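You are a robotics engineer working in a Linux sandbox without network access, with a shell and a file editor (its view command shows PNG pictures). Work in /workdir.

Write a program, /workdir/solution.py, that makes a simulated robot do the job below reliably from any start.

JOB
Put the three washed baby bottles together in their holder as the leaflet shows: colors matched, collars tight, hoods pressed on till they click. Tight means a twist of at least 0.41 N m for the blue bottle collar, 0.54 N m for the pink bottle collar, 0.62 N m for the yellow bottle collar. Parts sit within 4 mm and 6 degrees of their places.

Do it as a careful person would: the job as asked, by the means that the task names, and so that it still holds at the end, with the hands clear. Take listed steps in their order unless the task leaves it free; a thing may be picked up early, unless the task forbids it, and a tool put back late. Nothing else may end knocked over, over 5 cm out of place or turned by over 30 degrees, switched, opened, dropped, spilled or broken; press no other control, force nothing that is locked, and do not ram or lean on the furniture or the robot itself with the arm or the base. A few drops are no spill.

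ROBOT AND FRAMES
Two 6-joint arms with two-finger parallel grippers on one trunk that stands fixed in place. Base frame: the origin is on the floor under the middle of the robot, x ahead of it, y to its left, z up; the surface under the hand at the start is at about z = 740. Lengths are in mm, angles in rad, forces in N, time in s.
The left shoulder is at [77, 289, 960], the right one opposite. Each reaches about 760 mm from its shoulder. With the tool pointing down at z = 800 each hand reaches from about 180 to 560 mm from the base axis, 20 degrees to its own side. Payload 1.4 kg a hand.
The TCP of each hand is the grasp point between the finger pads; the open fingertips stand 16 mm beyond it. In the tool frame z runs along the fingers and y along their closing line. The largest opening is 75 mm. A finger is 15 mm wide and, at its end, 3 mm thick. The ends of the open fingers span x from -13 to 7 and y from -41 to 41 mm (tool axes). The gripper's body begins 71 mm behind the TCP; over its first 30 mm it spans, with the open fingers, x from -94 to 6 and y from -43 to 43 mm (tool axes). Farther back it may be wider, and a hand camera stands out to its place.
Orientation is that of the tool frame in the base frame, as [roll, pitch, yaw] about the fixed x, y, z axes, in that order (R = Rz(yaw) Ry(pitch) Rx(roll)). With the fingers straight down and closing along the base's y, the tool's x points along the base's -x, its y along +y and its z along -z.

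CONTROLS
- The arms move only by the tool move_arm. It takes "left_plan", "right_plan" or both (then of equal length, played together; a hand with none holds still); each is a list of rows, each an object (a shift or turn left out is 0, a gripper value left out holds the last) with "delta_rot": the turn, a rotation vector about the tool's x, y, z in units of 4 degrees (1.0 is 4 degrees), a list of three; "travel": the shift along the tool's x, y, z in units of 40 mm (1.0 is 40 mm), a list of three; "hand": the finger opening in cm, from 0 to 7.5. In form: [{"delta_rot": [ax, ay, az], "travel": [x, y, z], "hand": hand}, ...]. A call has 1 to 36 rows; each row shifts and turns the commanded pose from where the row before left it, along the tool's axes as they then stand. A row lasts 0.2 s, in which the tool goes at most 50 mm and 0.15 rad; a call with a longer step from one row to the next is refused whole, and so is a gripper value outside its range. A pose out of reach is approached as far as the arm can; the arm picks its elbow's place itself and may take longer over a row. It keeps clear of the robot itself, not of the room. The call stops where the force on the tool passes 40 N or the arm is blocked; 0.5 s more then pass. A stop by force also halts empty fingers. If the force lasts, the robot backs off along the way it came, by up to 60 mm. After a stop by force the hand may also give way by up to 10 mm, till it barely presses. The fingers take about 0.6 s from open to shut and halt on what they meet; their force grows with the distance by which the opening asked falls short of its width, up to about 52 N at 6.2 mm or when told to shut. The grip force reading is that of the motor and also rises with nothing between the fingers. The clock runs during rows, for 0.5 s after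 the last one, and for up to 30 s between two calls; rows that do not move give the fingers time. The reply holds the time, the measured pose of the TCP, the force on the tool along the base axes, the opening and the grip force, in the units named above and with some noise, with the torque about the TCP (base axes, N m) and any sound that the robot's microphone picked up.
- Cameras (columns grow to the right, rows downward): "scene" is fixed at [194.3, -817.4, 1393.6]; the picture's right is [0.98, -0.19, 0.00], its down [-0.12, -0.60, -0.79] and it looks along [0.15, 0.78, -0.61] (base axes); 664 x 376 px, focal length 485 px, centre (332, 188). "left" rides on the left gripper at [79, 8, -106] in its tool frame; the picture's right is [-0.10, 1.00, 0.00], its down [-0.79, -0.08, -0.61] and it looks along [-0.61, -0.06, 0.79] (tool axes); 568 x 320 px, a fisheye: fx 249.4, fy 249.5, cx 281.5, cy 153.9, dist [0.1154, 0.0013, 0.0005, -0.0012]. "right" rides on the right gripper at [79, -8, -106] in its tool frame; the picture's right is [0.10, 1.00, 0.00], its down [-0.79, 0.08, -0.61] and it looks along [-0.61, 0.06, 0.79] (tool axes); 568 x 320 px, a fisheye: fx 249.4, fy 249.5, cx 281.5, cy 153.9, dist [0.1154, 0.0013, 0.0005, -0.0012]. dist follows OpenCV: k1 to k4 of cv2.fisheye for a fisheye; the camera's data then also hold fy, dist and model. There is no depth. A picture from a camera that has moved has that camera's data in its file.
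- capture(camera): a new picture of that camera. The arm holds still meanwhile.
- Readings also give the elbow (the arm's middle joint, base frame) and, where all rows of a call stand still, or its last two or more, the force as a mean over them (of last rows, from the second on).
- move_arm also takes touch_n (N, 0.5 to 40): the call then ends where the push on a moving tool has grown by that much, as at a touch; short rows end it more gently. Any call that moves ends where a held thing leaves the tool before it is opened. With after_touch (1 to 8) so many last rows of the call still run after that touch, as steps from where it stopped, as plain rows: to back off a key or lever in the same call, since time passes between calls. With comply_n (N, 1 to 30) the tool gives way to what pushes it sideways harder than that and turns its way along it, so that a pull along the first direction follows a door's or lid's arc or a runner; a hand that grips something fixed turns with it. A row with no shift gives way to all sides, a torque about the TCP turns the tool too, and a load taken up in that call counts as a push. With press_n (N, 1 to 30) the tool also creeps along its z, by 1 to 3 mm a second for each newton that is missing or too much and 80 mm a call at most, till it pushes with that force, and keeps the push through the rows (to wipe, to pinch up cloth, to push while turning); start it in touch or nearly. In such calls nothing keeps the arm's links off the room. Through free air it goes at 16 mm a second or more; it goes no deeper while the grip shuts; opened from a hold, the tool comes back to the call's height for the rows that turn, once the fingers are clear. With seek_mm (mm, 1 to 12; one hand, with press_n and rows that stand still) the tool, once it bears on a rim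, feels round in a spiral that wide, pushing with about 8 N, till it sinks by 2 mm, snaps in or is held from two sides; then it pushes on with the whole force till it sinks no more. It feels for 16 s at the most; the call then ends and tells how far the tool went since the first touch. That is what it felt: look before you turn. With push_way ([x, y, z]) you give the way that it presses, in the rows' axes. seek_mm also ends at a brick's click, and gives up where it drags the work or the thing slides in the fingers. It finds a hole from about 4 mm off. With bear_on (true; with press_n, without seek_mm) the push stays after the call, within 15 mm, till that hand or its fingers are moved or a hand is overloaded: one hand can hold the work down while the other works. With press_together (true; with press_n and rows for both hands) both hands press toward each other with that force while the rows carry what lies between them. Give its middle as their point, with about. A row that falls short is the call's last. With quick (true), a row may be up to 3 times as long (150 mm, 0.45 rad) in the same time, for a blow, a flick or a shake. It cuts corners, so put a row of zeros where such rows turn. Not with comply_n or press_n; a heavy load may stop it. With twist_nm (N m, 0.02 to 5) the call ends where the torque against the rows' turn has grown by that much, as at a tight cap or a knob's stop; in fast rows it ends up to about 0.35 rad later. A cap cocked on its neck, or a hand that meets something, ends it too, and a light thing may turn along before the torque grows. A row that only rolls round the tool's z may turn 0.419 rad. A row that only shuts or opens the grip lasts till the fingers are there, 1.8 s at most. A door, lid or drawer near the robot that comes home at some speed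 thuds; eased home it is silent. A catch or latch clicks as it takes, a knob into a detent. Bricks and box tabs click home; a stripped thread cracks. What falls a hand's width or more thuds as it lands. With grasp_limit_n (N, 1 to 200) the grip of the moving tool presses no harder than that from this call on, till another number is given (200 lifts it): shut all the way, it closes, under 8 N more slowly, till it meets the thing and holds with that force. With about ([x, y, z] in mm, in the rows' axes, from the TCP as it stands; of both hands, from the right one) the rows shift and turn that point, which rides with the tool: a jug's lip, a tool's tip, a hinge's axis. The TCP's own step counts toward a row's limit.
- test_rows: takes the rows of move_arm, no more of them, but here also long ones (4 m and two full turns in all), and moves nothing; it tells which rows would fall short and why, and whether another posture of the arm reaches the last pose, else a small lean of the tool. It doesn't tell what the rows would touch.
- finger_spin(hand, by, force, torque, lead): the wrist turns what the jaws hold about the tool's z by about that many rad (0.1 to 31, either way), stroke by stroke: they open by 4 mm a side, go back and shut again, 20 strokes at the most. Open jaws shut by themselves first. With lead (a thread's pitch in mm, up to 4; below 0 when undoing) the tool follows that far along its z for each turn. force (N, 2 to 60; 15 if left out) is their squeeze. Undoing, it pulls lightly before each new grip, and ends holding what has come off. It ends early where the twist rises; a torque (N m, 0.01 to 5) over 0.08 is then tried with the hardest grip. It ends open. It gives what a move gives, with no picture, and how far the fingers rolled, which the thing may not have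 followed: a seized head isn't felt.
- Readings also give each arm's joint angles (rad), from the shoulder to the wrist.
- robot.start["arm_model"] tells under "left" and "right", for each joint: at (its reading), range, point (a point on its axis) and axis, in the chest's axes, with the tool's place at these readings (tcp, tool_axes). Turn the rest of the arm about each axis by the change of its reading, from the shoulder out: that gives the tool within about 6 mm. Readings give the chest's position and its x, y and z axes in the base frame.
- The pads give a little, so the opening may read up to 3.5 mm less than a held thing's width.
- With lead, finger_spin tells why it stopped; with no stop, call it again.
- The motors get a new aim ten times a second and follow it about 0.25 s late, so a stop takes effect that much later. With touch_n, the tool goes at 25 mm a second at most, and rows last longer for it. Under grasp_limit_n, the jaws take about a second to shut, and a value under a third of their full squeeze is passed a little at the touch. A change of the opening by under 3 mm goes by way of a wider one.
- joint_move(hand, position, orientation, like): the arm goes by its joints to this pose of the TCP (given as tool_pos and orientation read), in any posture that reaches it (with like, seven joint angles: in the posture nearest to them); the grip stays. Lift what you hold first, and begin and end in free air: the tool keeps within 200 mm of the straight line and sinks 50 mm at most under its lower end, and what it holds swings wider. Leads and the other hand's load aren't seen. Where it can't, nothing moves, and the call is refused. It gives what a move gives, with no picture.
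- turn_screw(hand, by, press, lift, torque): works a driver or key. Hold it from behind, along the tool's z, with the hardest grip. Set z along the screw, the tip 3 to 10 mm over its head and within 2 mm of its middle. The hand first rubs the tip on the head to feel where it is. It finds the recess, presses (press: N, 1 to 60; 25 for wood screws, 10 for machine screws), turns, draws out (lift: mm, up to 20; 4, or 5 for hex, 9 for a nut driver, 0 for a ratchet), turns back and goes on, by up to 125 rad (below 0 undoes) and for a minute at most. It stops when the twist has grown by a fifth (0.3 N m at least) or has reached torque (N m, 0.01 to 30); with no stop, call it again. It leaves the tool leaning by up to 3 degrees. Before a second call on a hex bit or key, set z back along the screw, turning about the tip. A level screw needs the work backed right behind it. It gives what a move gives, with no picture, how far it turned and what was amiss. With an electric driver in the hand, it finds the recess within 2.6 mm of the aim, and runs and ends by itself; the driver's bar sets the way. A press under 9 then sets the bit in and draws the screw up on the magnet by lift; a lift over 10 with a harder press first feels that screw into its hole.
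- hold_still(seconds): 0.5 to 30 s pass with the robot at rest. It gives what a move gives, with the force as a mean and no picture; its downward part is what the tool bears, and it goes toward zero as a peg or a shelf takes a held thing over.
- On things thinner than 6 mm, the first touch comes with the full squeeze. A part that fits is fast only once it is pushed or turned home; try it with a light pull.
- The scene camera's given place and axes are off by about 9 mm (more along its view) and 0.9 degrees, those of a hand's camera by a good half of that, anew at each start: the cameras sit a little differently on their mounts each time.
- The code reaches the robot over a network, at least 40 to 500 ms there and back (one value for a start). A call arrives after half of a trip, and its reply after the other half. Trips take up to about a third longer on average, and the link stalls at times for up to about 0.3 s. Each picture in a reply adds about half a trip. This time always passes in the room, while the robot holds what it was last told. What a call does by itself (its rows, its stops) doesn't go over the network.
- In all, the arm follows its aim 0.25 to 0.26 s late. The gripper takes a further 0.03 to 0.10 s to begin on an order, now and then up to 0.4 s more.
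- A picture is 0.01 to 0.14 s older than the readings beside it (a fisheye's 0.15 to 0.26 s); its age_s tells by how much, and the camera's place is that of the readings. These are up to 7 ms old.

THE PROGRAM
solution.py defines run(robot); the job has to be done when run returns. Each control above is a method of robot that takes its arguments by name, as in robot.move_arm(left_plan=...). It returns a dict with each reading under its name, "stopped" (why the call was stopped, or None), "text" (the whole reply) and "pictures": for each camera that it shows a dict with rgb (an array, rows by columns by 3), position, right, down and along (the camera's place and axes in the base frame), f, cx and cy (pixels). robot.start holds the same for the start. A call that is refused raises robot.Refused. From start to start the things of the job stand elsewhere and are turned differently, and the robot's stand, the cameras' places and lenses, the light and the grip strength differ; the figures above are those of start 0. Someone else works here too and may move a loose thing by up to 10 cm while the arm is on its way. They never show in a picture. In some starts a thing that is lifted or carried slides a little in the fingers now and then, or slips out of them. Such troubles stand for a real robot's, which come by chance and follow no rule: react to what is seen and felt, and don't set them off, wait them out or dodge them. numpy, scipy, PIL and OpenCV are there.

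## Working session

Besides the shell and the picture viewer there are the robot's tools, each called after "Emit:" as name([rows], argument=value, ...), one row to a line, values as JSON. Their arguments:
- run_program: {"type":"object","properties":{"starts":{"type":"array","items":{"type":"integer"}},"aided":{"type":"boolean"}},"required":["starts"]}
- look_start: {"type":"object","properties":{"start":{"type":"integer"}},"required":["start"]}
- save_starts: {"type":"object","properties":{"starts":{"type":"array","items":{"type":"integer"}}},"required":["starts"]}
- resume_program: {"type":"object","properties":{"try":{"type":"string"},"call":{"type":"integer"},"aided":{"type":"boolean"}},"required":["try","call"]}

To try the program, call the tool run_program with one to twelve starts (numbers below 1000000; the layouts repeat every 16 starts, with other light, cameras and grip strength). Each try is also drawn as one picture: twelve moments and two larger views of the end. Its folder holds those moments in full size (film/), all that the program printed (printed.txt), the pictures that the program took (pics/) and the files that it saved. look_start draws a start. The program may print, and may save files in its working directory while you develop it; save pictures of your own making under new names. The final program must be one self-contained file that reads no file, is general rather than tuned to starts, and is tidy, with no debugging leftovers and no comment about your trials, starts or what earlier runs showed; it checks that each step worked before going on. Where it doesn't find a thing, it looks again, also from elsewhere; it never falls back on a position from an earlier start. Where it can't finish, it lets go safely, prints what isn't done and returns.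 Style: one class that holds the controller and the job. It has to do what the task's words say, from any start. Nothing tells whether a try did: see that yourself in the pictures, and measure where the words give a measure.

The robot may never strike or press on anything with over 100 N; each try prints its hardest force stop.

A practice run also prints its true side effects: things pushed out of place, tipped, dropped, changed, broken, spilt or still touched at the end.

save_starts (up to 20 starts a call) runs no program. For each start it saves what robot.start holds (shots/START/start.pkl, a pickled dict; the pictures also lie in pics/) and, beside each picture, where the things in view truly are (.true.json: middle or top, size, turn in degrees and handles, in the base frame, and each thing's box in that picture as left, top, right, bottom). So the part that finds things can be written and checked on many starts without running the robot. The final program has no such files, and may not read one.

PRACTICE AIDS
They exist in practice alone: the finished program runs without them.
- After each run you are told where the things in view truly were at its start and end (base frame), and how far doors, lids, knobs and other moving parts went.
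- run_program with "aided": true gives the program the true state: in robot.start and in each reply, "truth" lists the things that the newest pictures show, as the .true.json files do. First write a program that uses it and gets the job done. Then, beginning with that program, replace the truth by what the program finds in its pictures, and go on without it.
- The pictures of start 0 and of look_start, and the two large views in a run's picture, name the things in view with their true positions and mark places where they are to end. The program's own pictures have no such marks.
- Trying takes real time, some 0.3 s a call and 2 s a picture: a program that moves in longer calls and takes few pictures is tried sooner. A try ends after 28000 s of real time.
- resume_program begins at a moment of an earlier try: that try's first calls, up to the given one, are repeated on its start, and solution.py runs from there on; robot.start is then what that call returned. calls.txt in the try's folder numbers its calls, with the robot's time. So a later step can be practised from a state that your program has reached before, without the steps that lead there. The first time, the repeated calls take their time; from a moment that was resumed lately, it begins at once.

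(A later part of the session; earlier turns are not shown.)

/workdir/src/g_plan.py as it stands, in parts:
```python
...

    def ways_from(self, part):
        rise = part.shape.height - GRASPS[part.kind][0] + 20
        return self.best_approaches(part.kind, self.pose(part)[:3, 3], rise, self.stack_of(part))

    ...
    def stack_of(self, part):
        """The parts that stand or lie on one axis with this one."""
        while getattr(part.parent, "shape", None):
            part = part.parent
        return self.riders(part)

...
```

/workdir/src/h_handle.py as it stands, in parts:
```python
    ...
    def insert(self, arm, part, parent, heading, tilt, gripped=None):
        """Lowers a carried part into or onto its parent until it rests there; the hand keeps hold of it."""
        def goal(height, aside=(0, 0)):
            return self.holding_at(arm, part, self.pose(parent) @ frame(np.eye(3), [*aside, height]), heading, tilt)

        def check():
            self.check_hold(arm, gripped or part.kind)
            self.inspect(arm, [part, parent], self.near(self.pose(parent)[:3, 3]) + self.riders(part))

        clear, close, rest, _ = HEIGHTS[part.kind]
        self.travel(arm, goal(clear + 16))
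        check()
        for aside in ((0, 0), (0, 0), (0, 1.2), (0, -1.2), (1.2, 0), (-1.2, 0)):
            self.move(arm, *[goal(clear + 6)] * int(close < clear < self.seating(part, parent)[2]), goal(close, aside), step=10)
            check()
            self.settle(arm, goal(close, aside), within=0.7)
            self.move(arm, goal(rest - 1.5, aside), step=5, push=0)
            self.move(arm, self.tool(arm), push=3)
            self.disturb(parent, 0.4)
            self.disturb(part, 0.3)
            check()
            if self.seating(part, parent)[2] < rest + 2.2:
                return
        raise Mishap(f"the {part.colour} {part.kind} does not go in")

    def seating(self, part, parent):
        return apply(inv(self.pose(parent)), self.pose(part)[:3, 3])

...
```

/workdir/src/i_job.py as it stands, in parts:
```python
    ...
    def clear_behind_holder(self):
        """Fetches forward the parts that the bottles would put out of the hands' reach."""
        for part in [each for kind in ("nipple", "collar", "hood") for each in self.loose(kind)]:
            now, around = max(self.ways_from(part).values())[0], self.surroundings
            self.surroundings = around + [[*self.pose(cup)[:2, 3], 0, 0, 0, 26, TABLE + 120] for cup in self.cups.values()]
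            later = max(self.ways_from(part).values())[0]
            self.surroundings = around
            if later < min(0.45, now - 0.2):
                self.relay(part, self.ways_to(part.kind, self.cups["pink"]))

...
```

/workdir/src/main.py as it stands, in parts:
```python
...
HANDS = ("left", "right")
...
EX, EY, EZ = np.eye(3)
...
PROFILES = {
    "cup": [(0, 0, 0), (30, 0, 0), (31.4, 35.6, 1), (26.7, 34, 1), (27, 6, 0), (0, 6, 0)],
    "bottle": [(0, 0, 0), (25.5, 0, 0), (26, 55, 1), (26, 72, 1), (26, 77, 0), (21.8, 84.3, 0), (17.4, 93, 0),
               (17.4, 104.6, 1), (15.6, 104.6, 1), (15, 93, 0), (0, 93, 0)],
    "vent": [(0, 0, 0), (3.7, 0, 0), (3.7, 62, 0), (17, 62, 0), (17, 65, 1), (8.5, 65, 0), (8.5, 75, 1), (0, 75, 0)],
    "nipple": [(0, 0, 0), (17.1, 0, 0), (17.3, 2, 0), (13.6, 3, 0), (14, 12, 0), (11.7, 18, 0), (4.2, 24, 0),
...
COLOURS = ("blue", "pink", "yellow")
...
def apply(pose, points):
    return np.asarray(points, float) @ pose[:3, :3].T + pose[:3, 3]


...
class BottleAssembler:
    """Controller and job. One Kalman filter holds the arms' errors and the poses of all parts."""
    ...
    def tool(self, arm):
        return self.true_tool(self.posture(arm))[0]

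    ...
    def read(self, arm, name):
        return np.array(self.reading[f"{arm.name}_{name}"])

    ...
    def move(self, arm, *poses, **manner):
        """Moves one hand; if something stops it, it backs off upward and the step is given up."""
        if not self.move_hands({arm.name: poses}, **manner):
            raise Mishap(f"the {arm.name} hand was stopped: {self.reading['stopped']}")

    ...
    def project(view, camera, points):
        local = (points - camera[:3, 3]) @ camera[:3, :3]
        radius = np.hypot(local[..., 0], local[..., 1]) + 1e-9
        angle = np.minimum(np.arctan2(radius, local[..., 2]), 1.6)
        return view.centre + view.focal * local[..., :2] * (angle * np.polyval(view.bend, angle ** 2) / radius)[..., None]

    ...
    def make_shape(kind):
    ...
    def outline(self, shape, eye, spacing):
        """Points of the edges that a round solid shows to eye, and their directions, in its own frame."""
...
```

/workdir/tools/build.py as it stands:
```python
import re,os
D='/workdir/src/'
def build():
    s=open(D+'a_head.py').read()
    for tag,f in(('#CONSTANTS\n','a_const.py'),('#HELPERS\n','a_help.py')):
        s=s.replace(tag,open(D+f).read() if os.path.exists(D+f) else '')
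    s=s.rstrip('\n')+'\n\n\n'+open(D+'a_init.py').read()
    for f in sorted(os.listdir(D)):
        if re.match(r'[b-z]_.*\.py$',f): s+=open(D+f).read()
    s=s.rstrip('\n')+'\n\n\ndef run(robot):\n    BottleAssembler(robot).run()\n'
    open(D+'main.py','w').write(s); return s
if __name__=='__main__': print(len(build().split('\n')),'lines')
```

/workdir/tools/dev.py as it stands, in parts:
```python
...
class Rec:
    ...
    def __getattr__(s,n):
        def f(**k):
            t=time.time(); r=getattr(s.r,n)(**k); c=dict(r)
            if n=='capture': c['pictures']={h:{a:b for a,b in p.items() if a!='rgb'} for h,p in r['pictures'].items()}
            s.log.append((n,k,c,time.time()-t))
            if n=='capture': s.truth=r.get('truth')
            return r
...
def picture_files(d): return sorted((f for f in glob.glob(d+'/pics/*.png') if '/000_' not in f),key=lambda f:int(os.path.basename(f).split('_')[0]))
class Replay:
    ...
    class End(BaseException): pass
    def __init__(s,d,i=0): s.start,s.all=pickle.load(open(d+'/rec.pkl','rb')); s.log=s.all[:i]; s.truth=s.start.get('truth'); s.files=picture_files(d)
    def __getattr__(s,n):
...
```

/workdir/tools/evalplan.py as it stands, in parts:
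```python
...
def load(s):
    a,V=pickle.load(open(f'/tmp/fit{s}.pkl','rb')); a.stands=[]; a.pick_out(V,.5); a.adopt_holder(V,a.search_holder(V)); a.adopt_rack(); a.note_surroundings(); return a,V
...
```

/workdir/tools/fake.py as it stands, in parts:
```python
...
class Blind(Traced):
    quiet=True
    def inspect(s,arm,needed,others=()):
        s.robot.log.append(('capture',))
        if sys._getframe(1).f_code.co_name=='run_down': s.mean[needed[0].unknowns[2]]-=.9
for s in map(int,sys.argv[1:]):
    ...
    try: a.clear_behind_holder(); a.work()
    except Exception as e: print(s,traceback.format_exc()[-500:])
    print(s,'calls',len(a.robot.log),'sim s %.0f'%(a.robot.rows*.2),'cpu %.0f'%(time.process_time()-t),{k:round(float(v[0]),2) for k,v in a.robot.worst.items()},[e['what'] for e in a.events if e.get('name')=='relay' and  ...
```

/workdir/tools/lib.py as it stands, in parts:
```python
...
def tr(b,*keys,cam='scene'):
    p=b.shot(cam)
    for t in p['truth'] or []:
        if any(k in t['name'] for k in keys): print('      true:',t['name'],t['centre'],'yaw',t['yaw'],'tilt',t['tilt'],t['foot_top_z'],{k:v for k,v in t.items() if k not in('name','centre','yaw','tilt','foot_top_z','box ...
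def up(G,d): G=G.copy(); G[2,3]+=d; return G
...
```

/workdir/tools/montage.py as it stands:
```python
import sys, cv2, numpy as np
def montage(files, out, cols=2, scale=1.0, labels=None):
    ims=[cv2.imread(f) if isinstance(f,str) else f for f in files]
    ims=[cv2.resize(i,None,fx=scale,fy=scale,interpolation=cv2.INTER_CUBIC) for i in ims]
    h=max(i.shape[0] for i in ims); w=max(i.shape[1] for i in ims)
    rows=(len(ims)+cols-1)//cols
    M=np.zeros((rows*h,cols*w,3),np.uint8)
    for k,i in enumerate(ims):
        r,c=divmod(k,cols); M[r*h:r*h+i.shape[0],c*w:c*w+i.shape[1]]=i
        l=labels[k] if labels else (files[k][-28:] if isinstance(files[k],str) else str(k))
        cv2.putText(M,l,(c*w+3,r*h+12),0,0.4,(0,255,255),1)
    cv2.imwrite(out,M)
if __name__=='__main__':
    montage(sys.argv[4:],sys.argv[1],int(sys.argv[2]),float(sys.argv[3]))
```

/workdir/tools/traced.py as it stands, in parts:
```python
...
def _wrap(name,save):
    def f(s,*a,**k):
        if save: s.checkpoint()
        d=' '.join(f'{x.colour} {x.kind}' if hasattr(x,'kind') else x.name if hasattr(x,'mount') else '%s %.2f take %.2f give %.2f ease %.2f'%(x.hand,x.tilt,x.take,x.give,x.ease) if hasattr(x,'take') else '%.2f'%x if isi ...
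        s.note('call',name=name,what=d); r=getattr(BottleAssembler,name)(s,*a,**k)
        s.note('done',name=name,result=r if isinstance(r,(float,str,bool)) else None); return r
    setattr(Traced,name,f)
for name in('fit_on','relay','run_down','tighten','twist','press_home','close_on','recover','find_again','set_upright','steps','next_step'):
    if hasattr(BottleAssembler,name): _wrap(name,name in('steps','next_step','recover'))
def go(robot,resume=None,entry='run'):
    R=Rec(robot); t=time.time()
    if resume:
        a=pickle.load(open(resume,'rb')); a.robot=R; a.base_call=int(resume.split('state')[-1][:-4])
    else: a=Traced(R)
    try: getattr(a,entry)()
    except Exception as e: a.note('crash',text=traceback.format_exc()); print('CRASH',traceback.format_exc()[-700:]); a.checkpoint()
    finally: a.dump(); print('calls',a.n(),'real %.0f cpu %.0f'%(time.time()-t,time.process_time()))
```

```bash
cd /workdir; cat > tools/ed.py <<'E'
def sub(f,a,b,n=1):
    f=f if '/' in f else '/workdir/src/'+f
    s=open(f).read(); assert a in s,(f,a); open(f,'w').write(s.replace(a,b) if n==0 else s.replace(a,b,n))
def cut(f,a,b,new):
    f=f if '/' in f else '/workdir/src/'+f
    s=open(f).read(); i=s.index(a); j=s.index(b,i) if b else len(s); open(f,'w').write(s[:i]+new+s[j:])
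E
PYTHONPATH=tools python - <<'E'
from ed import *
sub('tools/traced.py',"if hasattr(x,'take')","if hasattr(x,'give')")
sub('g_plan.py','''    def ways_from(self, part):''','''    def ways_from(self, part, ignore=()):''')
sub('g_plan.py','''rise, self.stack_of(part))''','''rise, [*self.stack_of(part), *ignore])''')
sub('i_job.py','''            later = max(self.ways_from(part).values())[0]''','''            later = max(self.ways_from(part, [each for each in self.parts if each.parent is None]).values())[0]''')
E
python tools/build.py; (python tools/fake.py 0 1 2 3 4 5 6 7 & python tools/fake.py 8 9 10 11 12 13 14 15; wait)
```

```text
1441 lines
8 0, in f
    s.note('call',name=name,what=d); r=getattr(BottleAssembler,name)(s,*a,**k)
                                       ~~~~~~~~~~~~~~~~~~~~~~~~~~~~~^^^^^^^^^^
  File "/workdir/src/main.py", line 1228, in fit_on
    self.insert(arm, part, parent, route.give, route.tilt)
    ~~~~~~~~~~~^^^^^^^^^^^^^^^^^^^^^^^^^^^^^^^^^^^^^^^^^^^
  File "/workdir/src/main.py", line 1205, in insert
    raise Mishap(f"the {part.colour} {part.kind} does not go in")
main.Mishap: the yellow bottle does not go in

8 calls 75 sim s 111 cpu 6 {'park': 99.0, 'lee': 0.0, 'reach_for': 11.4, 'relay': 13.69, 'insert': 13.59} ['amber nipple '] min ease 1.0 2
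9 0, in f
    s.note('call',name=name,what=d); r=getattr(BottleAssembler,name)(s,*a,**k)
                                       ~~~~~~~~~~~~~~~~~~~~~~~~~~~~~^^^^^^^^^^
  File "/workdir/src/main.py", line 1228, in fit_on
    self.insert(arm, part, parent, route.give, route.tilt)
    ~~~~~~~~~~~^^^^^^^^^^^^^^^^^^^^^^^^^^^^^^^^^^^^^^^^^^^
  File "/workdir/src/main.py", line 1205, in insert
    raise Mishap(f"the {part.colour} {part.kind} does not go in")
main.Mishap: the yellow bottle does not go in

9 calls 46 sim s 65 cpu 3 {'park': 99.0, 'lee': 0.01, 'reach_for': 17.74, 'insert': 15.57} [] min ease 1.0 1
10 0, in f
    s.note('call',name=name,what=d); r=getattr(BottleAssembler,name)(s,*a,**k)
                                       ~~~~~~~~~~~~~~~~~~~~~~~~~~~~~^^^^^^^^^^
  File "/workdir/src/main.py", line 1228, in fit_on
    self.insert(arm, part, parent, route.give, route.tilt)
    ~~~~~~~~~~~^^^^^^^^^^^^^^^^^^^^^^^^^^^^^^^^^^^^^^^^^^^
  File "/workdir/src/main.py", line 1205, in insert
    raise Mishap(f"the {part.colour} {part.kind} does not go in")
main.Mishap: the yellow bottle does not go in

10 calls 112 sim s 171 cpu 6 {'park': 13.94, 'lee': 0.01, 'reach_for': 11.46, 'relay': 19.32, 'insert': 9.87} ['amber nipple '] min ease 0.99 3
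11 0, in f
    s.note('call',name=name,what=d); r=getattr(BottleAssembler,name)(s,*a,**k)
                                       ~~~~~~~~~~~~~~~~~~~~~~~~~~~~~^^^^^^^^^^
  File "/workdir/src/main.py", line 1228, in fit_on
    self.insert(arm, part, parent, route.give, route.tilt)
    ~~~~~~~~~~~^^^^^^^^^^^^^^^^^^^^^^^^^^^^^^^^^^^^^^^^^^^
  File "/workdir/src/main.py", line 1205, in insert
    raise Mishap(f"the {part.colour} {part.kind} does not go in")
main.Mishap: the yellow bottle does not go in

11 calls 81 sim s 114 cpu 3 {'park': 99.0, 'lee': 0.0, 'reach_for': 11.53, 'insert': 14.07} [] min ease 1.0 3
12  30, in f
    s.note('call',name=name,what=d); r=getattr(BottleAssembler,name)(s,*a,**k)
                                       ~~~~~~~~~~~~~~~~~~~~~~~~~~~~~^^^^^^^^^^
  File "/workdir/src/main.py", line 1228, in fit_on
    self.insert(arm, part, parent, route.give, route.tilt)
    ~~~~~~~~~~~^^^^^^^^^^^^^^^^^^^^^^^^^^^^^^^^^^^^^^^^^^^
  File "/workdir/src/main.py", line 1205, in insert
    raise Mishap(f"the {part.colour} {part.kind} does not go in")
main.Mishap: the pink bottle does not go in

12 calls 83 sim s 134 cpu 5 {'park': 13.96, 'lee': 0.0, 'reach_for': 17.89, 'insert': 13.61} [] min ease 0.77 3
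13 calls 468 sim s 823 cpu 23 {'park': 12.83, 'lee': -0.02, 'reach_for': 10.42, 'insert': 11.0, 'tighten': 13.56} [] min ease 0.43 15
14 0, in f
    s.note('call',name=name,what=d); r=getattr(BottleAssembler,name)(s,*a,**k)
                                       ~~~~~~~~~~~~~~~~~~~~~~~~~~~~~^^^^^^^^^^
  File "/workdir/src/main.py", line 1228, in fit_on
    self.insert(arm, part, parent, route.give, route.tilt)
    ~~~~~~~~~~~^^^^^^^^^^^^^^^^^^^^^^^^^^^^^^^^^^^^^^^^^^^
  File "/workdir/src/main.py", line 1205, in insert
    raise Mishap(f"the {part.colour} {part.kind} does not go in")
main.Mishap: the yellow bottle does not go in

14 calls 94 sim s 144 cpu 6 {'park': 13.99, 'lee': 0.01, 'reach_for': 12.22, 'relay': 21.58, 'insert': 15.08} ['amber nipple '] min ease 0.95 3
15 0, in f
    s.note('call',name=name,what=d); r=getattr(BottleAssembler,name)(s,*a,**k)
                                       ~~~~~~~~~~~~~~~~~~~~~~~~~~~~~^^^^^^^^^^
  File "/workdir/src/main.py", line 1228, in fit_on
    self.insert(arm, part, parent, route.give, route.tilt)
    ~~~~~~~~~~~^^^^^^^^^^^^^^^^^^^^^^^^^^^^^^^^^^^^^^^^^^^
  File "/workdir/src/main.py", line 1205, in insert
    raise Mishap(f"the {part.colour} {part.kind} does not go in")
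main.Mishap: the yellow bottle does not go in

15 calls 46 sim s 68 cpu 3 {'park': 99.0, 'lee': 0.01, 'reach_for': 17.05, 'insert': 17.61} [] min ease 0.99 1
0 calls 459 sim s 809 cpu 22 {'park': 13.97, 'lee': 0.0, 'reach_for': 8.5, 'insert': 8.33, 'tighten': 11.51} [] min ease 0.44 15
1 0, in f
    s.note('call',name=name,what=d); r=getattr(BottleAssembler,name)(s,*a,**k)
                                       ~~~~~~~~~~~~~~~~~~~~~~~~~~~~~^^^^^^^^^^
  File "/workdir/src/main.py", line 1228, in fit_on
    self.insert(arm, part, parent, route.give, route.tilt)
    ~~~~~~~~~~~^^^^^^^^^^^^^^^^^^^^^^^^^^^^^^^^^^^^^^^^^^^
  File "/workdir/src/main.py", line 1205, in insert
    raise Mishap(f"the {part.colour} {part.kind} does not go in")
main.Mishap: the yellow bottle does not go in

1 calls 75 sim s 104 cpu 4 {'park': 99.0, 'lee': 0.0, 'reach_for': 11.53, 'relay': 25.21, 'insert': 14.49} ['amber nipple '] min ease 1.0 2
2  30, in f
    s.note('call',name=name,what=d); r=getattr(BottleAssembler,name)(s,*a,**k)
                                       ~~~~~~~~~~~~~~~~~~~~~~~~~~~~~^^^^^^^^^^
  File "/workdir/src/main.py", line 1228, in fit_on
    self.insert(arm, part, parent, route.give, route.tilt)
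    ~~~~~~~~~~~^^^^^^^^^^^^^^^^^^^^^^^^^^^^^^^^^^^^^^^^^^^
  File "/workdir/src/main.py", line 1205, in insert
    raise Mishap(f"the {part.colour} {part.kind} does not go in")
main.Mishap: the blue bottle does not go in

2 calls 62 sim s 88 cpu 4 {'park': 99.0, 'lee': 0.08, 'reach_for': 11.6, 'insert': 16.84} [] min ease 1.0 2
3  30, in f
    s.note('call',name=name,what=d); r=getattr(BottleAssembler,name)(s,*a,**k)
                                       ~~~~~~~~~~~~~~~~~~~~~~~~~~~~~^^^^^^^^^^
  File "/workdir/src/main.py", line 1228, in fit_on
    self.insert(arm, part, parent, route.give, route.tilt)
    ~~~~~~~~~~~^^^^^^^^^^^^^^^^^^^^^^^^^^^^^^^^^^^^^^^^^^^
  File "/workdir/src/main.py", line 1205, in insert
    raise Mishap(f"the {part.colour} {part.kind} does not go in")
main.Mishap: the pink bottle does not go in

3 calls 82 sim s 130 cpu 5 {'park': 13.97, 'lee': 0.01, 'reach_for': 16.77, 'insert': 14.03} [] min ease 0.89 3
4 calls 449 sim s 785 cpu 24 {'park': 14.0, 'lee': 0.01, 'reach_for': 10.95, 'insert': 9.56, 'tighten': 6.36} [] min ease 0.43 15
5 0, in f
    s.note('call',name=name,what=d); r=getattr(BottleAssembler,name)(s,*a,**k)
                                       ~~~~~~~~~~~~~~~~~~~~~~~~~~~~~^^^^^^^^^^
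  File "/workdir/src/main.py", line 1228, in fit_on
    self.insert(arm, part, parent, route.give, route.tilt)
    ~~~~~~~~~~~^^^^^^^^^^^^^^^^^^^^^^^^^^^^^^^^^^^^^^^^^^^
  File "/workdir/src/main.py", line 1205, in insert
    raise Mishap(f"the {part.colour} {part.kind} does not go in")
main.Mishap: the yellow bottle does not go in

5 calls 62 sim s 88 cpu 4 {'park': 99.0, 'lee': 0.11, 'reach_for': 11.54, 'insert': 14.72} [] min ease 1.0 2
6 0, in f
    s.note('call',name=name,what=d); r=getattr(BottleAssembler,name)(s,*a,**k)
                                       ~~~~~~~~~~~~~~~~~~~~~~~~~~~~~^^^^^^^^^^
  File "/workdir/src/main.py", line 1228, in fit_on
    self.insert(arm, part, parent, route.give, route.tilt)
    ~~~~~~~~~~~^^^^^^^^^^^^^^^^^^^^^^^^^^^^^^^^^^^^^^^^^^^
  File "/workdir/src/main.py", line 1205, in insert
    raise Mishap(f"the {part.colour} {part.kind} does not go in")
main.Mishap: the yellow bottle does not go in

6 calls 64 sim s 101 cpu 3 {'park': 14.22, 'lee': 0.02, 'reach_for': 17.33, 'insert': 16.9} [] min ease 1.0 2
7 calls 458 sim s 800 cpu 20 {'park': 13.77, 'lee': -0.02, 'reach_for': 5.75, 'insert': 3.02, 'tighten': 14.27} [] min ease 0.45 15
```

```bash
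cd /workdir; PYTHONPATH=tools python - <<'E'
from ed import *
sub('tools/fake.py',"    quiet=True\n","    quiet=True\n    def seating(s,p,q):\n        v=super().seating(p,q); return v-3*EZ\n")
sub('tools/fake.py',"print(s,traceback.format_exc()[-500:])","print(s,repr(e),[f.name for f in traceback.extract_tb(e.__traceback__)][-3:])")
sub('h_handle.py',"self.move(arm, self.tool(arm), push=3)","self.move(arm, self.tool(arm), push=4)")
E
python tools/build.py
(python tools/fake.py 1 2 3 5 6  & python tools/fake.py 8 9 10 11 12 14 15; wait) > /tmp/fake.txt 2>&1 &
```

```text
1441 lines
```

Emit:
run_program(starts=[16,20,18,24], aided=true)

```text
start 16: the program ran to its end; ended at 103 s after 53 calls; force stops 0; side effects: none; picture: runs/022_start16/film.png
truly, at the start (base frame, mm): bottle holder middle [501.0, -95.0, 758.0], turned -89.0 degrees; blue baby bottle middle [439.0, 88.0, 792.0], turned -38.0 degrees; bottle vent middle [370.0, -307.0, 789.0], turned -80.0 degrees; bottle nipple middle [220.0, 149.0, 758.0], turned 20.0 degrees; pink baby bottle middle [583.0, 171.0, 792.0], turned -73.0 degrees; bottle vent middle [427.0, -298.0, 789.0], turned -80.0 degrees; bottle nipple middle [597.0, -29.0, 758.0], turned 174.0 degrees; yellow baby bottle middle [342.0, -176.0, 792.0], turned 7.0 degrees; bottle vent middle [484.0, -288.0, 789.0], turned -80.0 degrees; bottle nipple middle [363.0, -389.0, 758.0], turned 122.0 degrees; blue bottle collar middle [268.0, -185.0, 750.0], turned -93.0 degrees; blue bottle hood middle [257.0, -358.0, 764.0], turned -27.0 degrees; pink bottle collar middle [308.0, 111.0, 750.0], turned -109.0 degrees; pink bottle hood middle [414.0, -114.0, 764.0], turned 4.0 degrees; yellow bottle collar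 middle [317.0, -15.0, 750.0], turned -86.0 degrees; yellow bottle hood middle [398.0, -20.0, 764.0], turned -25.0 degrees
truly, at the end (base frame, mm): bottle holder middle [501.0, -95.0, 758.0], turned -89.0 degrees; blue baby bottle middle [439.0, 88.0, 792.0], turned -38.0 degrees; bottle vent middle [370.0, -307.0, 789.0], turned -80.0 degrees; bottle nipple middle [220.0, 149.0, 758.0], turned 20.0 degrees; pink baby bottle middle [501.0, -96.0, 798.0], turned -101.0 degrees; bottle vent middle [427.0, -298.0, 789.0], turned -80.0 degrees; bottle nipple middle [597.0, -29.0, 758.0], turned 174.0 degrees; yellow baby bottle middle [342.0, -176.0, 792.0], turned 7.0 degrees; bottle vent middle [484.0, -288.0, 789.0], turned -80.0 degrees; bottle nipple middle [363.0, -389.0, 758.0], turned 122.0 degrees; blue bottle collar middle [268.0, -185.0, 750.0], turned -93.0 degrees; blue bottle hood middle [257.0, -358.0, 764.0], turned -27.0 degrees; pink bottle collar middle [308.0, 111.0, 750.0], turned -109.0 degrees; pink bottle hood middle [414.0, -114.0, 764.0], turned 4.0 degrees; yellow bottle collar middle [317.0, -15.0, 750.0], turned -86.0 degrees; yellow bottle hood middle [398.0, -20.0, 764.0], turned -25.0 degrees
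CRASH /main.py", line 1434, in work
    step()
    ~~~~^^
  File "/workdir/src/main.py", line 1425, in <lambda>
    return lambda: self.fit_next(kind)
                   ~~~~~~~~~~~~~^^^^^^
  File "/workdir/src/main.py", line 1415, in fit_next
    self.fit_on(part, places[colour], route)
    ~~~~~~~~~~~^^^^^^^^^^^^^^^^^^^^^^^^^^^^^
  File "/workdir/tools/traced.py", line 30, in f
    s.note('call',name=name,what=d); r=getattr(BottleAssembler,name)(s,*a,**k)
                                       ~~~~~~~~~~~~~~~~~~~~~~~~~~~~~^^^^^^^^^^
  File "/workdir/src/main.py", line 1235, in fit_on
    raise Mishap(f"the {part.colour} {kind} does not sit right")
main.Mishap: the pink bottle does not sit right

calls 53 real 253 cpu 55

start 20: the program ran to its end; ended at 233 s after 124 calls; force stops 0; side effects: none; picture: runs/022_start20/film.png
truly, at the start (base frame, mm): bottle holder middle [462.0, 209.0, 758.0], turned -98.0 degrees; blue baby bottle middle [570.0, 129.0, 792.0], turned -171.0 degrees; bottle vent middle [398.0, -108.0, 789.0], turned -87.0 degrees; bottle nipple middle [251.0, 234.0, 758.0], turned -119.0 degrees; pink baby bottle middle [641.0, 351.0, 792.0], turned -179.0 degrees; bottle vent middle [456.0, -104.0, 789.0], turned -87.0 degrees; bottle nipple middle [297.0, 337.0, 758.0], turned 75.0 degrees; yellow baby bottle middle [358.0, 251.0, 792.0], turned -87.0 degrees; bottle vent middle [514.0, -101.0, 789.0], turned -87.0 degrees; bottle nipple middle [243.0, 92.0, 758.0], turned -13.0 degrees; blue bottle collar middle [315.0, 43.0, 750.0], turned -95.0 degrees; blue bottle hood middle [282.0, -54.0, 764.0], turned 65.0 degrees; pink bottle collar middle [355.0, 160.0, 750.0], turned -88.0 degrees; pink bottle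 hood middle [425.0, 22.0, 764.0], turned -52.0 degrees; yellow bottle collar middle [269.0, 163.0, 750.0], turned -77.0 degrees; yellow bottle hood middle [572.0, 16.0, 764.0], turned -32.0 degrees
truly, at the end (base frame, mm): bottle holder middle [462.0, 209.0, 758.0], turned -98.0 degrees; blue baby bottle middle [475.0, 296.0, 798.0], turned 139.0 degrees; bottle vent middle [473.0, 295.0, 826.0], turned -36.0 degrees; bottle nipple middle [251.0, 234.0, 758.0], turned -119.0 degrees; pink baby bottle middle [463.0, 209.0, 798.0], turned -171.0 degrees; bottle vent middle [455.0, -104.0, 789.0], turned -83.0 degrees; bottle nipple middle [297.0, 337.0, 758.0], turned 75.0 degrees; yellow baby bottle middle [451.0, 121.0, 798.0], turned -43.0 degrees; bottle vent middle [513.0, -101.0, 789.0], turned -87.0 degrees; bottle nipple middle [243.0, 92.0, 758.0], turned -13.0 degrees; blue bottle collar middle [315.0, 43.0, 750.0], turned -95.0 degrees; blue bottle hood middle [282.0, -54.0, 764.0], turned 65.0 degrees; pink bottle collar middle [355.0, 160.0, 750.0], turned -88.0 degrees; pink bottle hood middle [425.0, 22.0, 764.0], turned -52.0 degrees; yellow bottle collar middle [269.0, 163.0, 750.0], turned -77.0 degrees; yellow bottle hood middle [572.0, 16.0, 764.0], turned -32.0 degrees
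CRASH    ~~~~~~~~~~~~~~~~~~~~~~~~~~~~~^^^^^^^^^^
  File "/workdir/src/main.py", line 1227, in fit_on
    self.fetch(arm, part, route.take, route.tilt)
    ~~~~~~~~~~^^^^^^^^^^^^^^^^^^^^^^^^^^^^^^^^^^^
  File "/workdir/src/main.py", line 1170, in fetch
    self.close_on(arm, part.kind)
    ~~~~~~~~~~~~~^^^^^^^^^^^^^^^^
  File "/workdir/tools/traced.py", line 30, in f
    s.note('call',name=name,what=d); r=getattr(BottleAssembler,name)(s,*a,**k)
                                       ~~~~~~~~~~~~~~~~~~~~~~~~~~~~~^^^^^^^^^^
  File "/workdir/src/main.py", line 1141, in close_on
    raise Mishap(f"the fingers closed to {width:.0f} mm on the {kind}")
main.Mishap: the fingers closed to 32 mm on the vent

calls 124 real 466 cpu 58

start 18: the program ran to its end; ended at 199 s after 91 calls; force stops 0; side effects: bb pink is still touched; picture: runs/022_start18/film.png
truly, at the start (base frame, mm): bottle holder middle [627.0, -174.0, 758.0], turned -90.0 degrees; blue baby bottle middle [468.0, -162.0, 792.0], turned 46.0 degrees; bottle vent middle [572.0, -414.0, 789.0], turned -84.0 degrees; bottle nipple middle [649.0, 17.0, 758.0], turned 169.0 degrees; pink baby bottle middle [618.0, 102.0, 792.0], turned -35.0 degrees; bottle vent middle [629.0, -408.0, 789.0], turned -84.0 degrees; bottle nipple middle [420.0, 114.0, 758.0], turned -152.0 degrees; yellow baby bottle middle [462.0, 41.0, 792.0], turned 103.0 degrees; bottle vent middle [687.0, -402.0, 789.0], turned -84.0 degrees; bottle nipple middle [398.0, -424.0, 758.0], turned 144.0 degrees; blue bottle collar middle [381.0, -161.0, 750.0], turned -83.0 degrees; blue bottle hood middle [473.0, -374.0, 764.0], turned -117.0 degrees; pink bottle collar middle [469.0, -42.0, 750.0], turned -81.0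 degrees; pink bottle hood middle [467.0, -282.0, 764.0], turned 168.0 degrees; yellow bottle collar middle [375.0, -77.0, 750.0], turned -113.0 degrees; yellow bottle hood middle [395.0, -260.0, 764.0], turned 93.0 degrees
truly, at the end (base frame, mm): bottle holder middle [627.0, -174.0, 758.0], turned -90.0 degrees; blue baby bottle middle [628.0, -86.0, 798.0], turned 30.0 degrees; bottle vent middle [572.0, -414.0, 789.0], turned -84.0 degrees; bottle nipple middle [649.0, 17.0, 758.0], turned 169.0 degrees; pink baby bottle middle [627.0, -173.0, 799.0], turned -67.0 degrees; bottle vent middle [629.0, -408.0, 789.0], turned -84.0 degrees; bottle nipple middle [420.0, 114.0, 758.0], turned -152.0 degrees; yellow baby bottle middle [628.0, -262.0, 798.0], turned 66.0 degrees; bottle vent middle [687.0, -402.0, 789.0], turned -84.0 degrees; bottle nipple middle [398.0, -424.0, 758.0], turned 144.0 degrees; blue bottle collar middle [381.0, -161.0, 750.0], turned -83.0 degrees; blue bottle hood middle [473.0, -374.0, 764.0], turned -117.0 degrees; pink bottle collar middle [469.0, -42.0, 750.0], turned -81.0 degrees; pink bottle hood middle [467.0, -282.0, 764.0], turned 168.0 degrees; yellow bottle collar middle [375.0, -77.0, 750.0], turned -113.0 degrees; yellow bottle hood middle [395.0, -260.0, 764.0], turned 93.0 degrees
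CRASH  ~~~~~~~~~~~^^^^^^^^^^^^^^^^^^^^^^^^^^^^^^^^^^^^^^^^^^^
  File "/workdir/src/main.py", line 1202, in insert
    check()
    ~~~~~^^
  File "/workdir/src/main.py", line 1189, in check
    self.inspect(arm, [part, parent], self.near(self.pose(parent)[:3, 3]) + self.riders(part))
    ~~~~~~~~~~~~^^^^^^^^^^^^^^^^^^^^^^^^^^^^^^^^^^^^^^^^^^^^^^^^^^^^^^^^^^^^^^^^^^^^^^^^^^^^^^
  File "/workdir/tools/traced.py", line 16, in inspect
    try: return super().inspect(arm,needed,others)
                ~~~~~~~~~~~~~~~^^^^^^^^^^^^^^^^^^^
  File "/workdir/src/main.py", line 1131, in inspect
    raise Mishap(f"the {part.colour} {part.kind} is not where it was")
main.Mishap: the pink cup is not where it was

calls 91 real 393 cpu 57

start 24: the program ran to its end; ended at 119 s after 58 calls; force stops 0; side effects: bb pink is still touched; picture: runs/022_start24/film.png
truly, at the start (base frame, mm): bottle holder middle [600.0, -86.0, 758.0], turned -90.0 degrees; blue baby bottle middle [633.0, 95.0, 792.0], turned 88.0 degrees; bottle vent middle [533.0, -363.0, 789.0], turned -90.0 degrees; bottle nipple middle [509.0, 67.0, 758.0], turned -1.0 degrees; pink baby bottle middle [400.0, 166.0, 792.0], turned -62.0 degrees; bottle vent middle [591.0, -363.0, 789.0], turned -90.0 degrees; bottle nipple middle [680.0, -27.0, 758.0], turned -69.0 degrees; yellow baby bottle middle [557.0, 176.0, 792.0], turned -32.0 degrees; bottle vent middle [649.0, -362.0, 789.0], turned -90.0 degrees; bottle nipple middle [438.0, -266.0, 758.0], turned 17.0 degrees; blue bottle collar middle [380.0, -92.0, 750.0], turned -97.0 degrees; blue bottle hood middle [361.0, -313.0, 764.0], turned -163.0 degrees; pink bottle collar middle [432.0, 69.0, 750.0], turned -89.0 degrees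; pink bottle hood middle [493.0, -149.0, 764.0], turned -170.0 degrees; yellow bottle collar middle [364.0, -6.0, 750.0], turned -94.0 degrees; yellow bottle hood middle [481.0, -43.0, 764.0], turned 24.0 degrees
truly, at the end (base frame, mm): bottle holder middle [600.0, -86.0, 758.0], turned -90.0 degrees; blue baby bottle middle [633.0, 95.0, 792.0], turned 88.0 degrees; bottle vent middle [533.0, -363.0, 789.0], turned -90.0 degrees; bottle nipple middle [509.0, 67.0, 758.0], turned -1.0 degrees; pink baby bottle middle [605.0, -86.0, 835.0], turned -94.0 degrees; bottle vent middle [591.0, -363.0, 789.0], turned -90.0 degrees; bottle nipple middle [387.0, -194.0, 758.0], turned -66.0 degrees; yellow baby bottle middle [557.0, 176.0, 792.0], turned -32.0 degrees; bottle vent middle [649.0, -362.0, 789.0], turned -90.0 degrees; bottle nipple middle [438.0, -266.0, 758.0], turned 17.0 degrees; blue bottle collar middle [380.0, -92.0, 750.0], turned -97.0 degrees; blue bottle hood middle [361.0, -313.0, 764.0], turned -163.0 degrees; pink bottle collar middle [432.0, 69.0, 750.0], turned -89.0 degrees; pink bottle hood middle [493.0, -149.0, 764.0], turned -170.0 degrees; yellow bottle collar middle [364.0, -6.0, 750.0], turned -94.0 degrees; yellow bottle hood middle [481.0, -43.0, 764.0], turned 24.0 degrees
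CRASH  ~~~~~~~~~~~^^^^^^^^^^^^^^^^^^^^^^^^^^^^^^^^^^^^^^^^^^^
  File "/workdir/src/main.py", line 1193, in insert
    check()
    ~~~~~^^
  File "/workdir/src/main.py", line 1189, in check
    self.inspect(arm, [part, parent], self.near(self.pose(parent)[:3, 3]) + self.riders(part))
    ~~~~~~~~~~~~^^^^^^^^^^^^^^^^^^^^^^^^^^^^^^^^^^^^^^^^^^^^^^^^^^^^^^^^^^^^^^^^^^^^^^^^^^^^^^
  File "/workdir/tools/traced.py", line 16, in inspect
    try: return super().inspect(arm,needed,others)
                ~~~~~~~~~~~~~~~^^^^^^^^^^^^^^^^^^^
  File "/workdir/src/main.py", line 1131, in inspect
    raise Mishap(f"the {part.colour} {part.kind} is not where it was")
main.Mishap: the pink cup is not where it was

calls 58 real 266 cpu 51
```

```bash
cd /workdir; cat /tmp/fake.txt; PYTHONPATH=tools python - <<'E'
from ed import *
sub('tools/traced.py',"print('CRASH',traceback.format_exc()[-700:])","print('CRASH',repr(e),[(f.name,f.lineno) for f in traceback.extract_tb(e.__traceback__) if 'main' in f.filename][-3:])")
E
cat > tools/show.py <<'E'
"""show.py RUN [first last] : trace with errors against the truth;  show.py RUN -p call,call,... : overlays"""
from dev import *
from main import *
from montage import montage
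def kind_of(t): k=[k for k in('collar','hood','baby','stand','vent','nipple','holder') if k in t['name']]; return {'baby':'bottle'}.get(k[0],k[0]) if k else None
def true_foot(part,truth,off=0):
    k,c,P,_=part; C=[]
    for t in truth or []:
        if k=='cup' and kind_of(t)=='holder':
            a=np.radians(t['yaw']); C+=[(np.array([*t['centre'][:2],t['foot_top_z'][0]])+j*88*np.array([np.cos(a),np.sin(a),0]),t['tilt']) for j in(-1,0,1)]
        elif kind_of(t)==k and (c not in COLOURS or c in t['name']): C.append((np.array([*t['centre'][:2],t['foot_top_z'][0]]),t['tilt']))
    if not C: return None,None
    p,tilt=min(C,key=lambda p:norm(p[0]-P[:3,3]-off))
    return (p,tilt) if norm(p-P[:3,3]-off)<45 or c in COLOURS and k!='cup' else (None,None)
def mid(part): return np.array([*apply(part[2],EZ*PROFILES[part[0]][np.argmax([p[1] for p in PROFILES[part[0]]])][1]/2)[:2],part[2][2,3]])
def gauge(E):
    for e in E:
        if e['tag']=='inspect' and e['truth']:
            D=[(t-mid(p)) for p in e['parts'] for t in [true_foot(p,e['truth'])[0]] if t is not None and p[3] not in HANDS]
            if len(D)>2: return np.median(D,0)*[1,1,0]
    return np.zeros(3)
def run_dir(r): return glob.glob('/workdir/runs/%s*'%r.replace('_','_start'))[0] if '/' not in r else r
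def overlay(d,e,a,crop=None):
    st,L=pickle.load(open(d+'/rec.pkl','rb')); p=[x for x in L if x[0]=='capture'][e['pic']][2]['pictures'][e['hand']]
    im=cv2.imread(picture_files(d)[e['pic']]); v=SimpleNamespace(focal=np.array([p['f'],p['fy']]),centre=np.array([p['cx'],p['cy']]),bend=np.r_[p['dist'][::-1],1])
    g=min(2.5,110/im[:200].mean()); im=cv2.resize(np.uint8(np.clip(im*max(g,1),0,255)),None,fx=2,fy=2,interpolation=cv2.INTER_CUBIC); C=e['camera']
    for i,(k,c,P,_) in enumerate(e['parts']):
        if i in e['seen'] or i in e['needed']:
            pts=apply(P,a.outline(a.shapes[k],apply(inv(P),C[:3,3]),3.)[0])
            for u in (a.project(v,C,pts)+.5)*2-.5: cv2.circle(im,(int(u[0]*8),int(u[1]*8)),7,(0,0,255) if i in e['needed'] else (0,255,0),-1,cv2.LINE_AA,3)
    im=im[::-1,::-1]
    return im[:,248:888].copy() if crop else im.copy()
if __name__=='__main__':
    d=run_dir(sys.argv[1]); E=pickle.load(open(d+'/events.pkl','rb')); off=gauge(E)
    if len(sys.argv)>2 and sys.argv[2] in('-p','-w'):
        a=BottleAssembler.__new__(BottleAssembler); a.shapes={k:a.make_shape(k) for k in PROFILES}; C=list(map(int,sys.argv[3].split(',')))
        S=[e for c in C for e in E if e['tag']=='inspect' and e['call']==c]; wide=sys.argv[2]=='-w'
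        montage([overlay(d,e,a,not wide) for e in S],'/workdir/view/a.png',min(len(S),2 if wide else 3),.7 if wide else .8,['%d %s'%(e['call'],e['who']) for e in S]); sys.exit()
    lo,hi=(int(sys.argv[2]),int(sys.argv[3])) if len(sys.argv)>3 else (0,1e9); st,L=pickle.load(open(d+'/rec.pkl','rb'))
    f=lambda v:'(%s)'%' '.join('%.1f'%x for x in v)
    for e in E:
        if not lo<=e['call']<=hi: continue
        if e['tag']=='call' and e['name'] not in('steps','next_step','close_on','twist'): print(e['call'],e['name'],e['what'])
        if e['tag']=='done' and e['name']=='twist': print('%.2f'%e['result'],end=' ')
        if e['tag'] in('crash','say'): print(e['call'],e['text'].strip().split('\n')[-1])
        if e['tag']=='inspect':
            s='  %d %s %s'%(e['call'],e['who'],e['hand'][0].upper()); T=[]
            for i in e['needed']:
                p=e['parts'][i]; t,tilt=true_foot(p,e['truth'],off); m=e['seen'].get(i); T.append(t)
                s+=' | %s %s z%.1f t%.1f'%(p[0],'--' if m is None else '%.2f'%m,p[2][2,3],np.degrees(np.arccos(p[2][2,2])))+(' err%s t%d'%(f(mid(p)+off-t),tilt) if t is not None else '')
            if len(T)==2:
                s+=' || est'+f(mid(e['parts'][e['needed'][0]])-e['parts'][e['needed'][1]][2][:3,3])+(' true'+f(T[0]-T[1]) if all(t is not None for t in T) else '')
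            print(s,'o:',' '.join('%s%.1f'%(e['parts'][i][0][:2],m) for i,m in e['seen'].items() if i not in e['needed'] and m is not None))
E
for r in 022_16 022_24 022_18; do python tools/show.py $r; done; python tools/show.py 022_20 85 200
```

```text
1 Mishap('the amber nipple does not go in') ['f', 'fit_on', 'insert']
1 calls 163 sim s 231 cpu 10 {'park': 13.97, 'lee': 0.0, 'reach_for': 11.54, 'relay': 25.21, 'insert': 12.34} ['amber nipple '] min ease 0.42 7
2 Mishap('the blue bottle does not go in') ['f', 'tighten', 'insert']
2 calls 478 sim s 737 cpu 17 {'park': 39.65, 'lee': 0.0, 'reach_for': 7.33, 'insert': 1.54, 'tighten': 4.38} [] min ease 0.43 12
3 calls 466 sim s 826 cpu 21 {'park': 13.97, 'lee': -0.0, 'reach_for': 9.62, 'insert': 2.96, 'tighten': 11.44} [] min ease 0.45 15
5 calls 473 sim s 810 cpu 23 {'park': 13.24, 'lee': 0.0, 'reach_for': 10.99, 'insert': 2.69, 'tighten': 14.08} [] min ease 0.41 15
6 calls 584 sim s 973 cpu 27 {'park': 12.62, 'lee': 0.0, 'reach_for': 5.95, 'insert': 7.97, 'tighten': 13.95, 'relay': 39.49} ['blue hood '] min ease 0.19 16
8 Mishap('the blue bottle does not go in') ['f', 'fit_on', 'insert']
8 calls 93 sim s 141 cpu 6 {'park': 15.14, 'lee': 0.0, 'reach_for': 11.4, 'relay': 13.69, 'insert': 13.59} ['amber nipple '] min ease 1.0 3
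9 calls 485 sim s 826 cpu 23 {'park': 12.7, 'lee': 0.0, 'reach_for': 9.22, 'insert': 3.5, 'tighten': 13.89} [] min ease 0.38 15
10 calls 498 sim s 846 cpu 22 {'park': 12.89, 'lee': 0.0, 'reach_for': -5.41, 'relay': -6.75, 'insert': 2.75, 'tighten': 14.28} ['amber nipple ', 'amber nipple '] min ease 0.43 15
11 calls 483 sim s 830 cpu 23 {'park': 13.96, 'lee': 0.0, 'reach_for': 8.68, 'insert': 13.08, 'tighten': 13.42} [] min ease 0.37 15
12 Mishap('the amber nipple does not go in') ['f', 'fit_on', 'insert']
12 calls 191 sim s 295 cpu 11 {'park': 13.29, 'lee': 0.0, 'reach_for': 10.86, 'insert': 8.96} [] min ease 0.41 9
14 calls 483 sim s 831 cpu 22 {'park': 13.12, 'lee': 0.0, 'reach_for': 10.96, 'relay': 21.58, 'insert': 3.19, 'tighten': 13.97} ['amber nipple '] min ease 0.39 15
15 Mishap('the pink bottle does not go in') ['f', 'fit_on', 'insert']
15 calls 81 sim s 121 cpu 3 {'park': 14.85, 'lee': 0.01, 'reach_for': 12.79, 'insert': 14.74} [] min ease 0.55 3
30 fit_on pink bottle pink cup left 0.50 take -0.25 give -0.75 ease 1.00
  33 reach_for L | bottle 1.46 z740.1 t0.0 err(1.5 0.0 0.1) t0 o: 
  35 reach_for L | bottle 1.21 z740.1 t0.0 err(1.4 0.0 0.1) t0 o: 
  39 fetch L | bottle 1.30 z740.5 t0.2 err(1.9 -0.2 0.5) t0 o: 
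  42 insert L | bottle 1.12 z786.0 t0.7 err(1.3 -0.5 1.0) t1 | cup 0.90 z739.8 t0.1 err(-0.2 0.1 -0.2) t0 || est(-5.4 -3.5 46.2) true(-7.0 -3.0 45.0) o: ho1.1 cu1.3 cu1.1
  44 insert L | bottle 1.13 z780.4 t0.2 err(0.7 -0.0 0.4) t0 | cup 0.99 z739.8 t0.1 err(-0.2 0.1 -0.2) t0 || est(-2.1 -0.1 40.7) true(-3.0 0.0 40.0) o: ho1.1 cu1.3 cu1.2
  50 insert L | bottle 1.09 z746.0 t0.1 err(-0.0 -0.2 0.0) t0 | cup 0.80 z739.7 t0.1 err(-0.5 0.1 -0.3) t0 || est(0.5 -1.3 6.3) true(0.0 -1.0 6.0) o: ho1.0 cu1.3 cu1.1
  53 withdraw L | bottle 1.16 z749.3 t0.2 err(6.2 -6.7 3.3) t0 o: 
53 main.Mishap: the pink bottle does not sit right
30 relay amber nipple 
  33 reach_for R | nipple 1.00 z739.9 t0.0 err(-0.3 0.5 -0.1) t0 o: cu1.2
  35 reach_for R | nipple 0.92 z739.9 t0.0 err(-0.2 0.5 -0.1) t0 o: 
  39 fetch R | nipple 0.94 z741.0 t0.2 err(1.0 0.5 0.0) t0 o: 
  42 relay R | nipple 1.16 z766.3 t0.2 err(-4.2 0.5 0.3) t0 o: co0.9 ho0.8 ni1.1
  46 withdraw R | nipple 1.20 z740.0 t0.0 err(-3.6 -0.6 -0.0) t0 o: 
46 fit_on pink bottle pink cup right 0.50 take 0.95 give 0.38 ease 1.00
  48 reach_for R | bottle 1.20 z740.3 t0.0 err(-0.2 -0.7 0.3) t0 o: 
  50 reach_for R | bottle 1.22 z740.3 t0.0 err(-0.3 -0.7 0.3) t0 o: 
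  55 fetch R | bottle 1.18 z740.5 t0.3 err(-0.8 -0.3 0.5) t0 o: 
  58 insert R | bottle 1.11 z775.0 t1.8 err(-7.1 -1.0 -9.0) t0 | cup 0.26 z739.8 t0.1 err(-0.1 0.0 -0.2) t0 || est(-1.0 -1.0 35.2) true(6.0 0.0 44.0) o: cu0.0 cu0.2
58 main.Mishap: the pink cup is not where it was
30 fit_on yellow bottle yellow cup right 0.50 take 0.72 give 0.07 ease 1.00
  33 reach_for R | bottle 1.23 z740.3 t0.0 err(0.7 0.4 0.3) t0 o: ni1.1
  35 reach_for R | bottle 1.07 z740.4 t0.0 err(0.7 0.4 0.4) t0 o: 
  38 fetch R | bottle 1.19 z740.8 t0.1 err(0.4 1.2 0.8) t0 o: 
  41 insert R | bottle 1.05 z784.4 t0.5 err(1.0 4.0 2.4) t1 | cup 0.86 z739.9 t0.1 err(4.1 5.1 -0.1) t0 || est(-4.2 -4.0 44.5) true(-1.0 -3.0 42.0) o: cu1.0
  43 insert R | bottle 1.04 z783.8 t0.4 err(0.8 0.1 1.8) t0 | cup 0.96 z739.9 t0.1 err(1.6 0.5 -0.1) t0 || est(5.2 5.7 43.9) true(6.0 6.0 42.0) o: cu1.0
  49 insert R | bottle 1.00 z746.9 t0.4 err(0.7 0.1 0.9) t0 | cup 0.61 z739.9 t0.1 err(0.6 0.6 -0.1) t0 || est(1.1 0.6 7.0) true(1.0 1.0 6.0) o: cu1.0
  52 withdraw R | bottle 1.11 z747.3 t0.2 err(0.1 0.8 1.3) t0 o: cu0.8
52 fit_on blue bottle blue cup right 0.65 take 0.34 give 0.07 ease 1.00
  54 reach_for R | bottle 1.12 z740.2 t0.0 err(-0.1 0.8 0.2) t0 o: 
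  56 reach_for R | bottle 1.05 z740.3 t0.0 err(-0.1 0.8 0.3) t0 o: 
  61 fetch R | bottle 1.19 z740.9 t0.0 err(0.3 0.3 0.9) t0 o: 
  64 insert R | bottle 1.14 z791.2 t0.5 err(0.7 1.1 2.2) t1 | cup 1.01 z739.7 t0.0 err(0.4 0.5 -0.3) t0 || est(-2.6 -0.4 51.4) true(-3.0 -1.0 49.0) o: ni1.1 cu1.2
  66 insert R | bottle 1.12 z780.7 t0.3 err(1.0 0.5 1.7) t1 | cup 0.87 z739.7 t0.0 err(0.2 0.4 -0.3) t0 || est(-0.2 0.0 40.9) true(-1.0 0.0 39.0) o: ni1.1 cu1.2
  69 insert R | bottle 1.13 z746.9 t0.3 err(1.0 0.2 0.9) t0 | cup 0.66 z739.8 t0.1 err(-0.1 0.4 -0.2) t0 || est(2.0 -0.2 7.1) true(1.0 0.0 6.0) o: ni1.1 cu1.1
  72 withdraw R | bottle 1.09 z746.8 t0.5 err(0.7 0.1 0.8) t0 o: 
72 fit_on pink bottle pink cup right 0.92 take 0.64 give 0.08 ease 0.44
  74 reach_for R | bottle 0.87 z740.2 t0.0 err(1.4 0.4 0.2) t0 o: 
  76 reach_for R | bottle 1.02 z740.2 t0.0 err(1.3 0.5 0.2) t0 o: 
  81 fetch R | bottle 1.12 z741.2 t0.3 err(0.4 0.9 1.2) t0 o: 
  84 insert R | bottle 0.98 z793.2 t0.2 err(-0.6 3.1 1.2) t0 | cup 1.06 z739.7 t0.1 err(-0.9 3.2 -0.3) t0 || est(1.2 -1.1 53.5) true(1.0 -1.0 52.0) o: bo1.0 bo1.0 cu0.9
  86 insert R | bottle 0.96 z781.0 t0.2 err(0.2 1.6 2.0) t1 | cup 0.98 z739.7 t0.1 err(-0.3 2.0 -0.3) t0 || est(-0.5 0.7 41.2) true(-1.0 1.0 39.0) o: bo1.1 bo1.1 cu0.8 cu0.8
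  91 insert R | bottle 0.92 z747.2 t0.2 err(-0.5 0.5 1.2) t0 | cup 0.47 z739.6 t0.1 err(-0.6 1.1 -0.4) t0 || est(0.0 0.4 7.5) true(0.0 1.0 6.0) o: bo1.2 bo1.3 cu0.6 cu0.8
91 main.Mishap: the pink cup is not where it was
  85 insert L | bottle 1.01 z793.8 t0.4 err(1.6 -0.6 0.8) t0 | cup 1.02 z739.6 t0.1 err(0.6 -0.1 -0.4) t0 || est(-0.8 -0.3 54.2) true(-1.8 0.1 53.0) o: bo1.1 cu0.8
  87 insert L | bottle 1.02 z779.8 t0.2 err(1.7 -0.6 0.8) t0 | cup 0.99 z739.6 t0.1 err(0.7 -0.2 -0.4) t0 || est(0.3 -0.3 40.2) true(-0.8 0.1 39.0) o: bo1.0 cu0.9
  93 insert L | bottle 0.97 z746.3 t0.4 err(0.7 0.1 0.3) t1 | cup 0.71 z739.7 t0.1 err(-0.0 -0.2 -0.3) t0 || est(2.0 -0.5 6.6) true(1.2 -0.9 6.0) o: bo1.2 ho1.1 co1.1 cu0.9
  96 withdraw L | bottle 1.15 z746.7 t0.2 err(-0.0 0.6 0.7) t0 o: cu1.0
96 fit_on green vent blue bottle left 0.50 take -0.90 give -0.01 ease 0.44
  98 reach_for L | vent 1.20 z751.9 t0.0 err(1.0 0.3 -0.1) t0 o: ve1.2
  100 reach_for L | vent 1.07 z752.0 t0.0 err(1.0 0.3 -0.0) t0 o: 
  102 fetch L | vent 1.06 z752.0 t0.1 err(0.4 -0.0 0.0) t1 o: 
  105 insert L | vent 1.41 z865.6 t0.4 err(-0.1 -0.4 -1.4) t0 | bottle 1.18 z745.5 t0.2 err(-1.3 -0.5 -0.5) t0 || est(0.2 -0.1 120.0) true(-1.0 0.0 121.0) o: bo1.3
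  107 insert L | vent 1.30 z798.3 t0.2 err(0.0 -0.6 -0.7) t0 | bottle 1.13 z745.6 t0.2 err(-1.1 -0.6 -0.4) t0 || est(1.3 0.9 52.8) true(0.0 1.0 53.0) o: bo1.2 cu0.8 cu1.0
  113 insert L | vent 1.38 z787.0 t0.4 err(-0.5 -0.8 -2.0) t0 | bottle 1.15 z745.6 t0.3 err(-1.5 -0.3 -0.4) t0 || est(-0.7 -0.6 41.4) true(-2.0 0.0 43.0) o: bo1.2 cu1.0 cu0.9
  116 withdraw L | vent 1.13 z787.6 t0.1 err(0.2 0.3 -1.4) t0 o: cu0.8 bo1.2
116 fit_on green vent pink bottle left 0.50 take -0.81 give -0.23 ease 0.44
  118 reach_for L | vent 1.11 z751.8 t0.0 err(1.0 -0.8 -0.2) t0 o: ve1.1
  120 reach_for L | vent 1.02 z751.8 t0.0 err(1.1 -0.8 -0.2) t0 o: 
124 main.Mishap: the fingers closed to 32 mm on the vent
```

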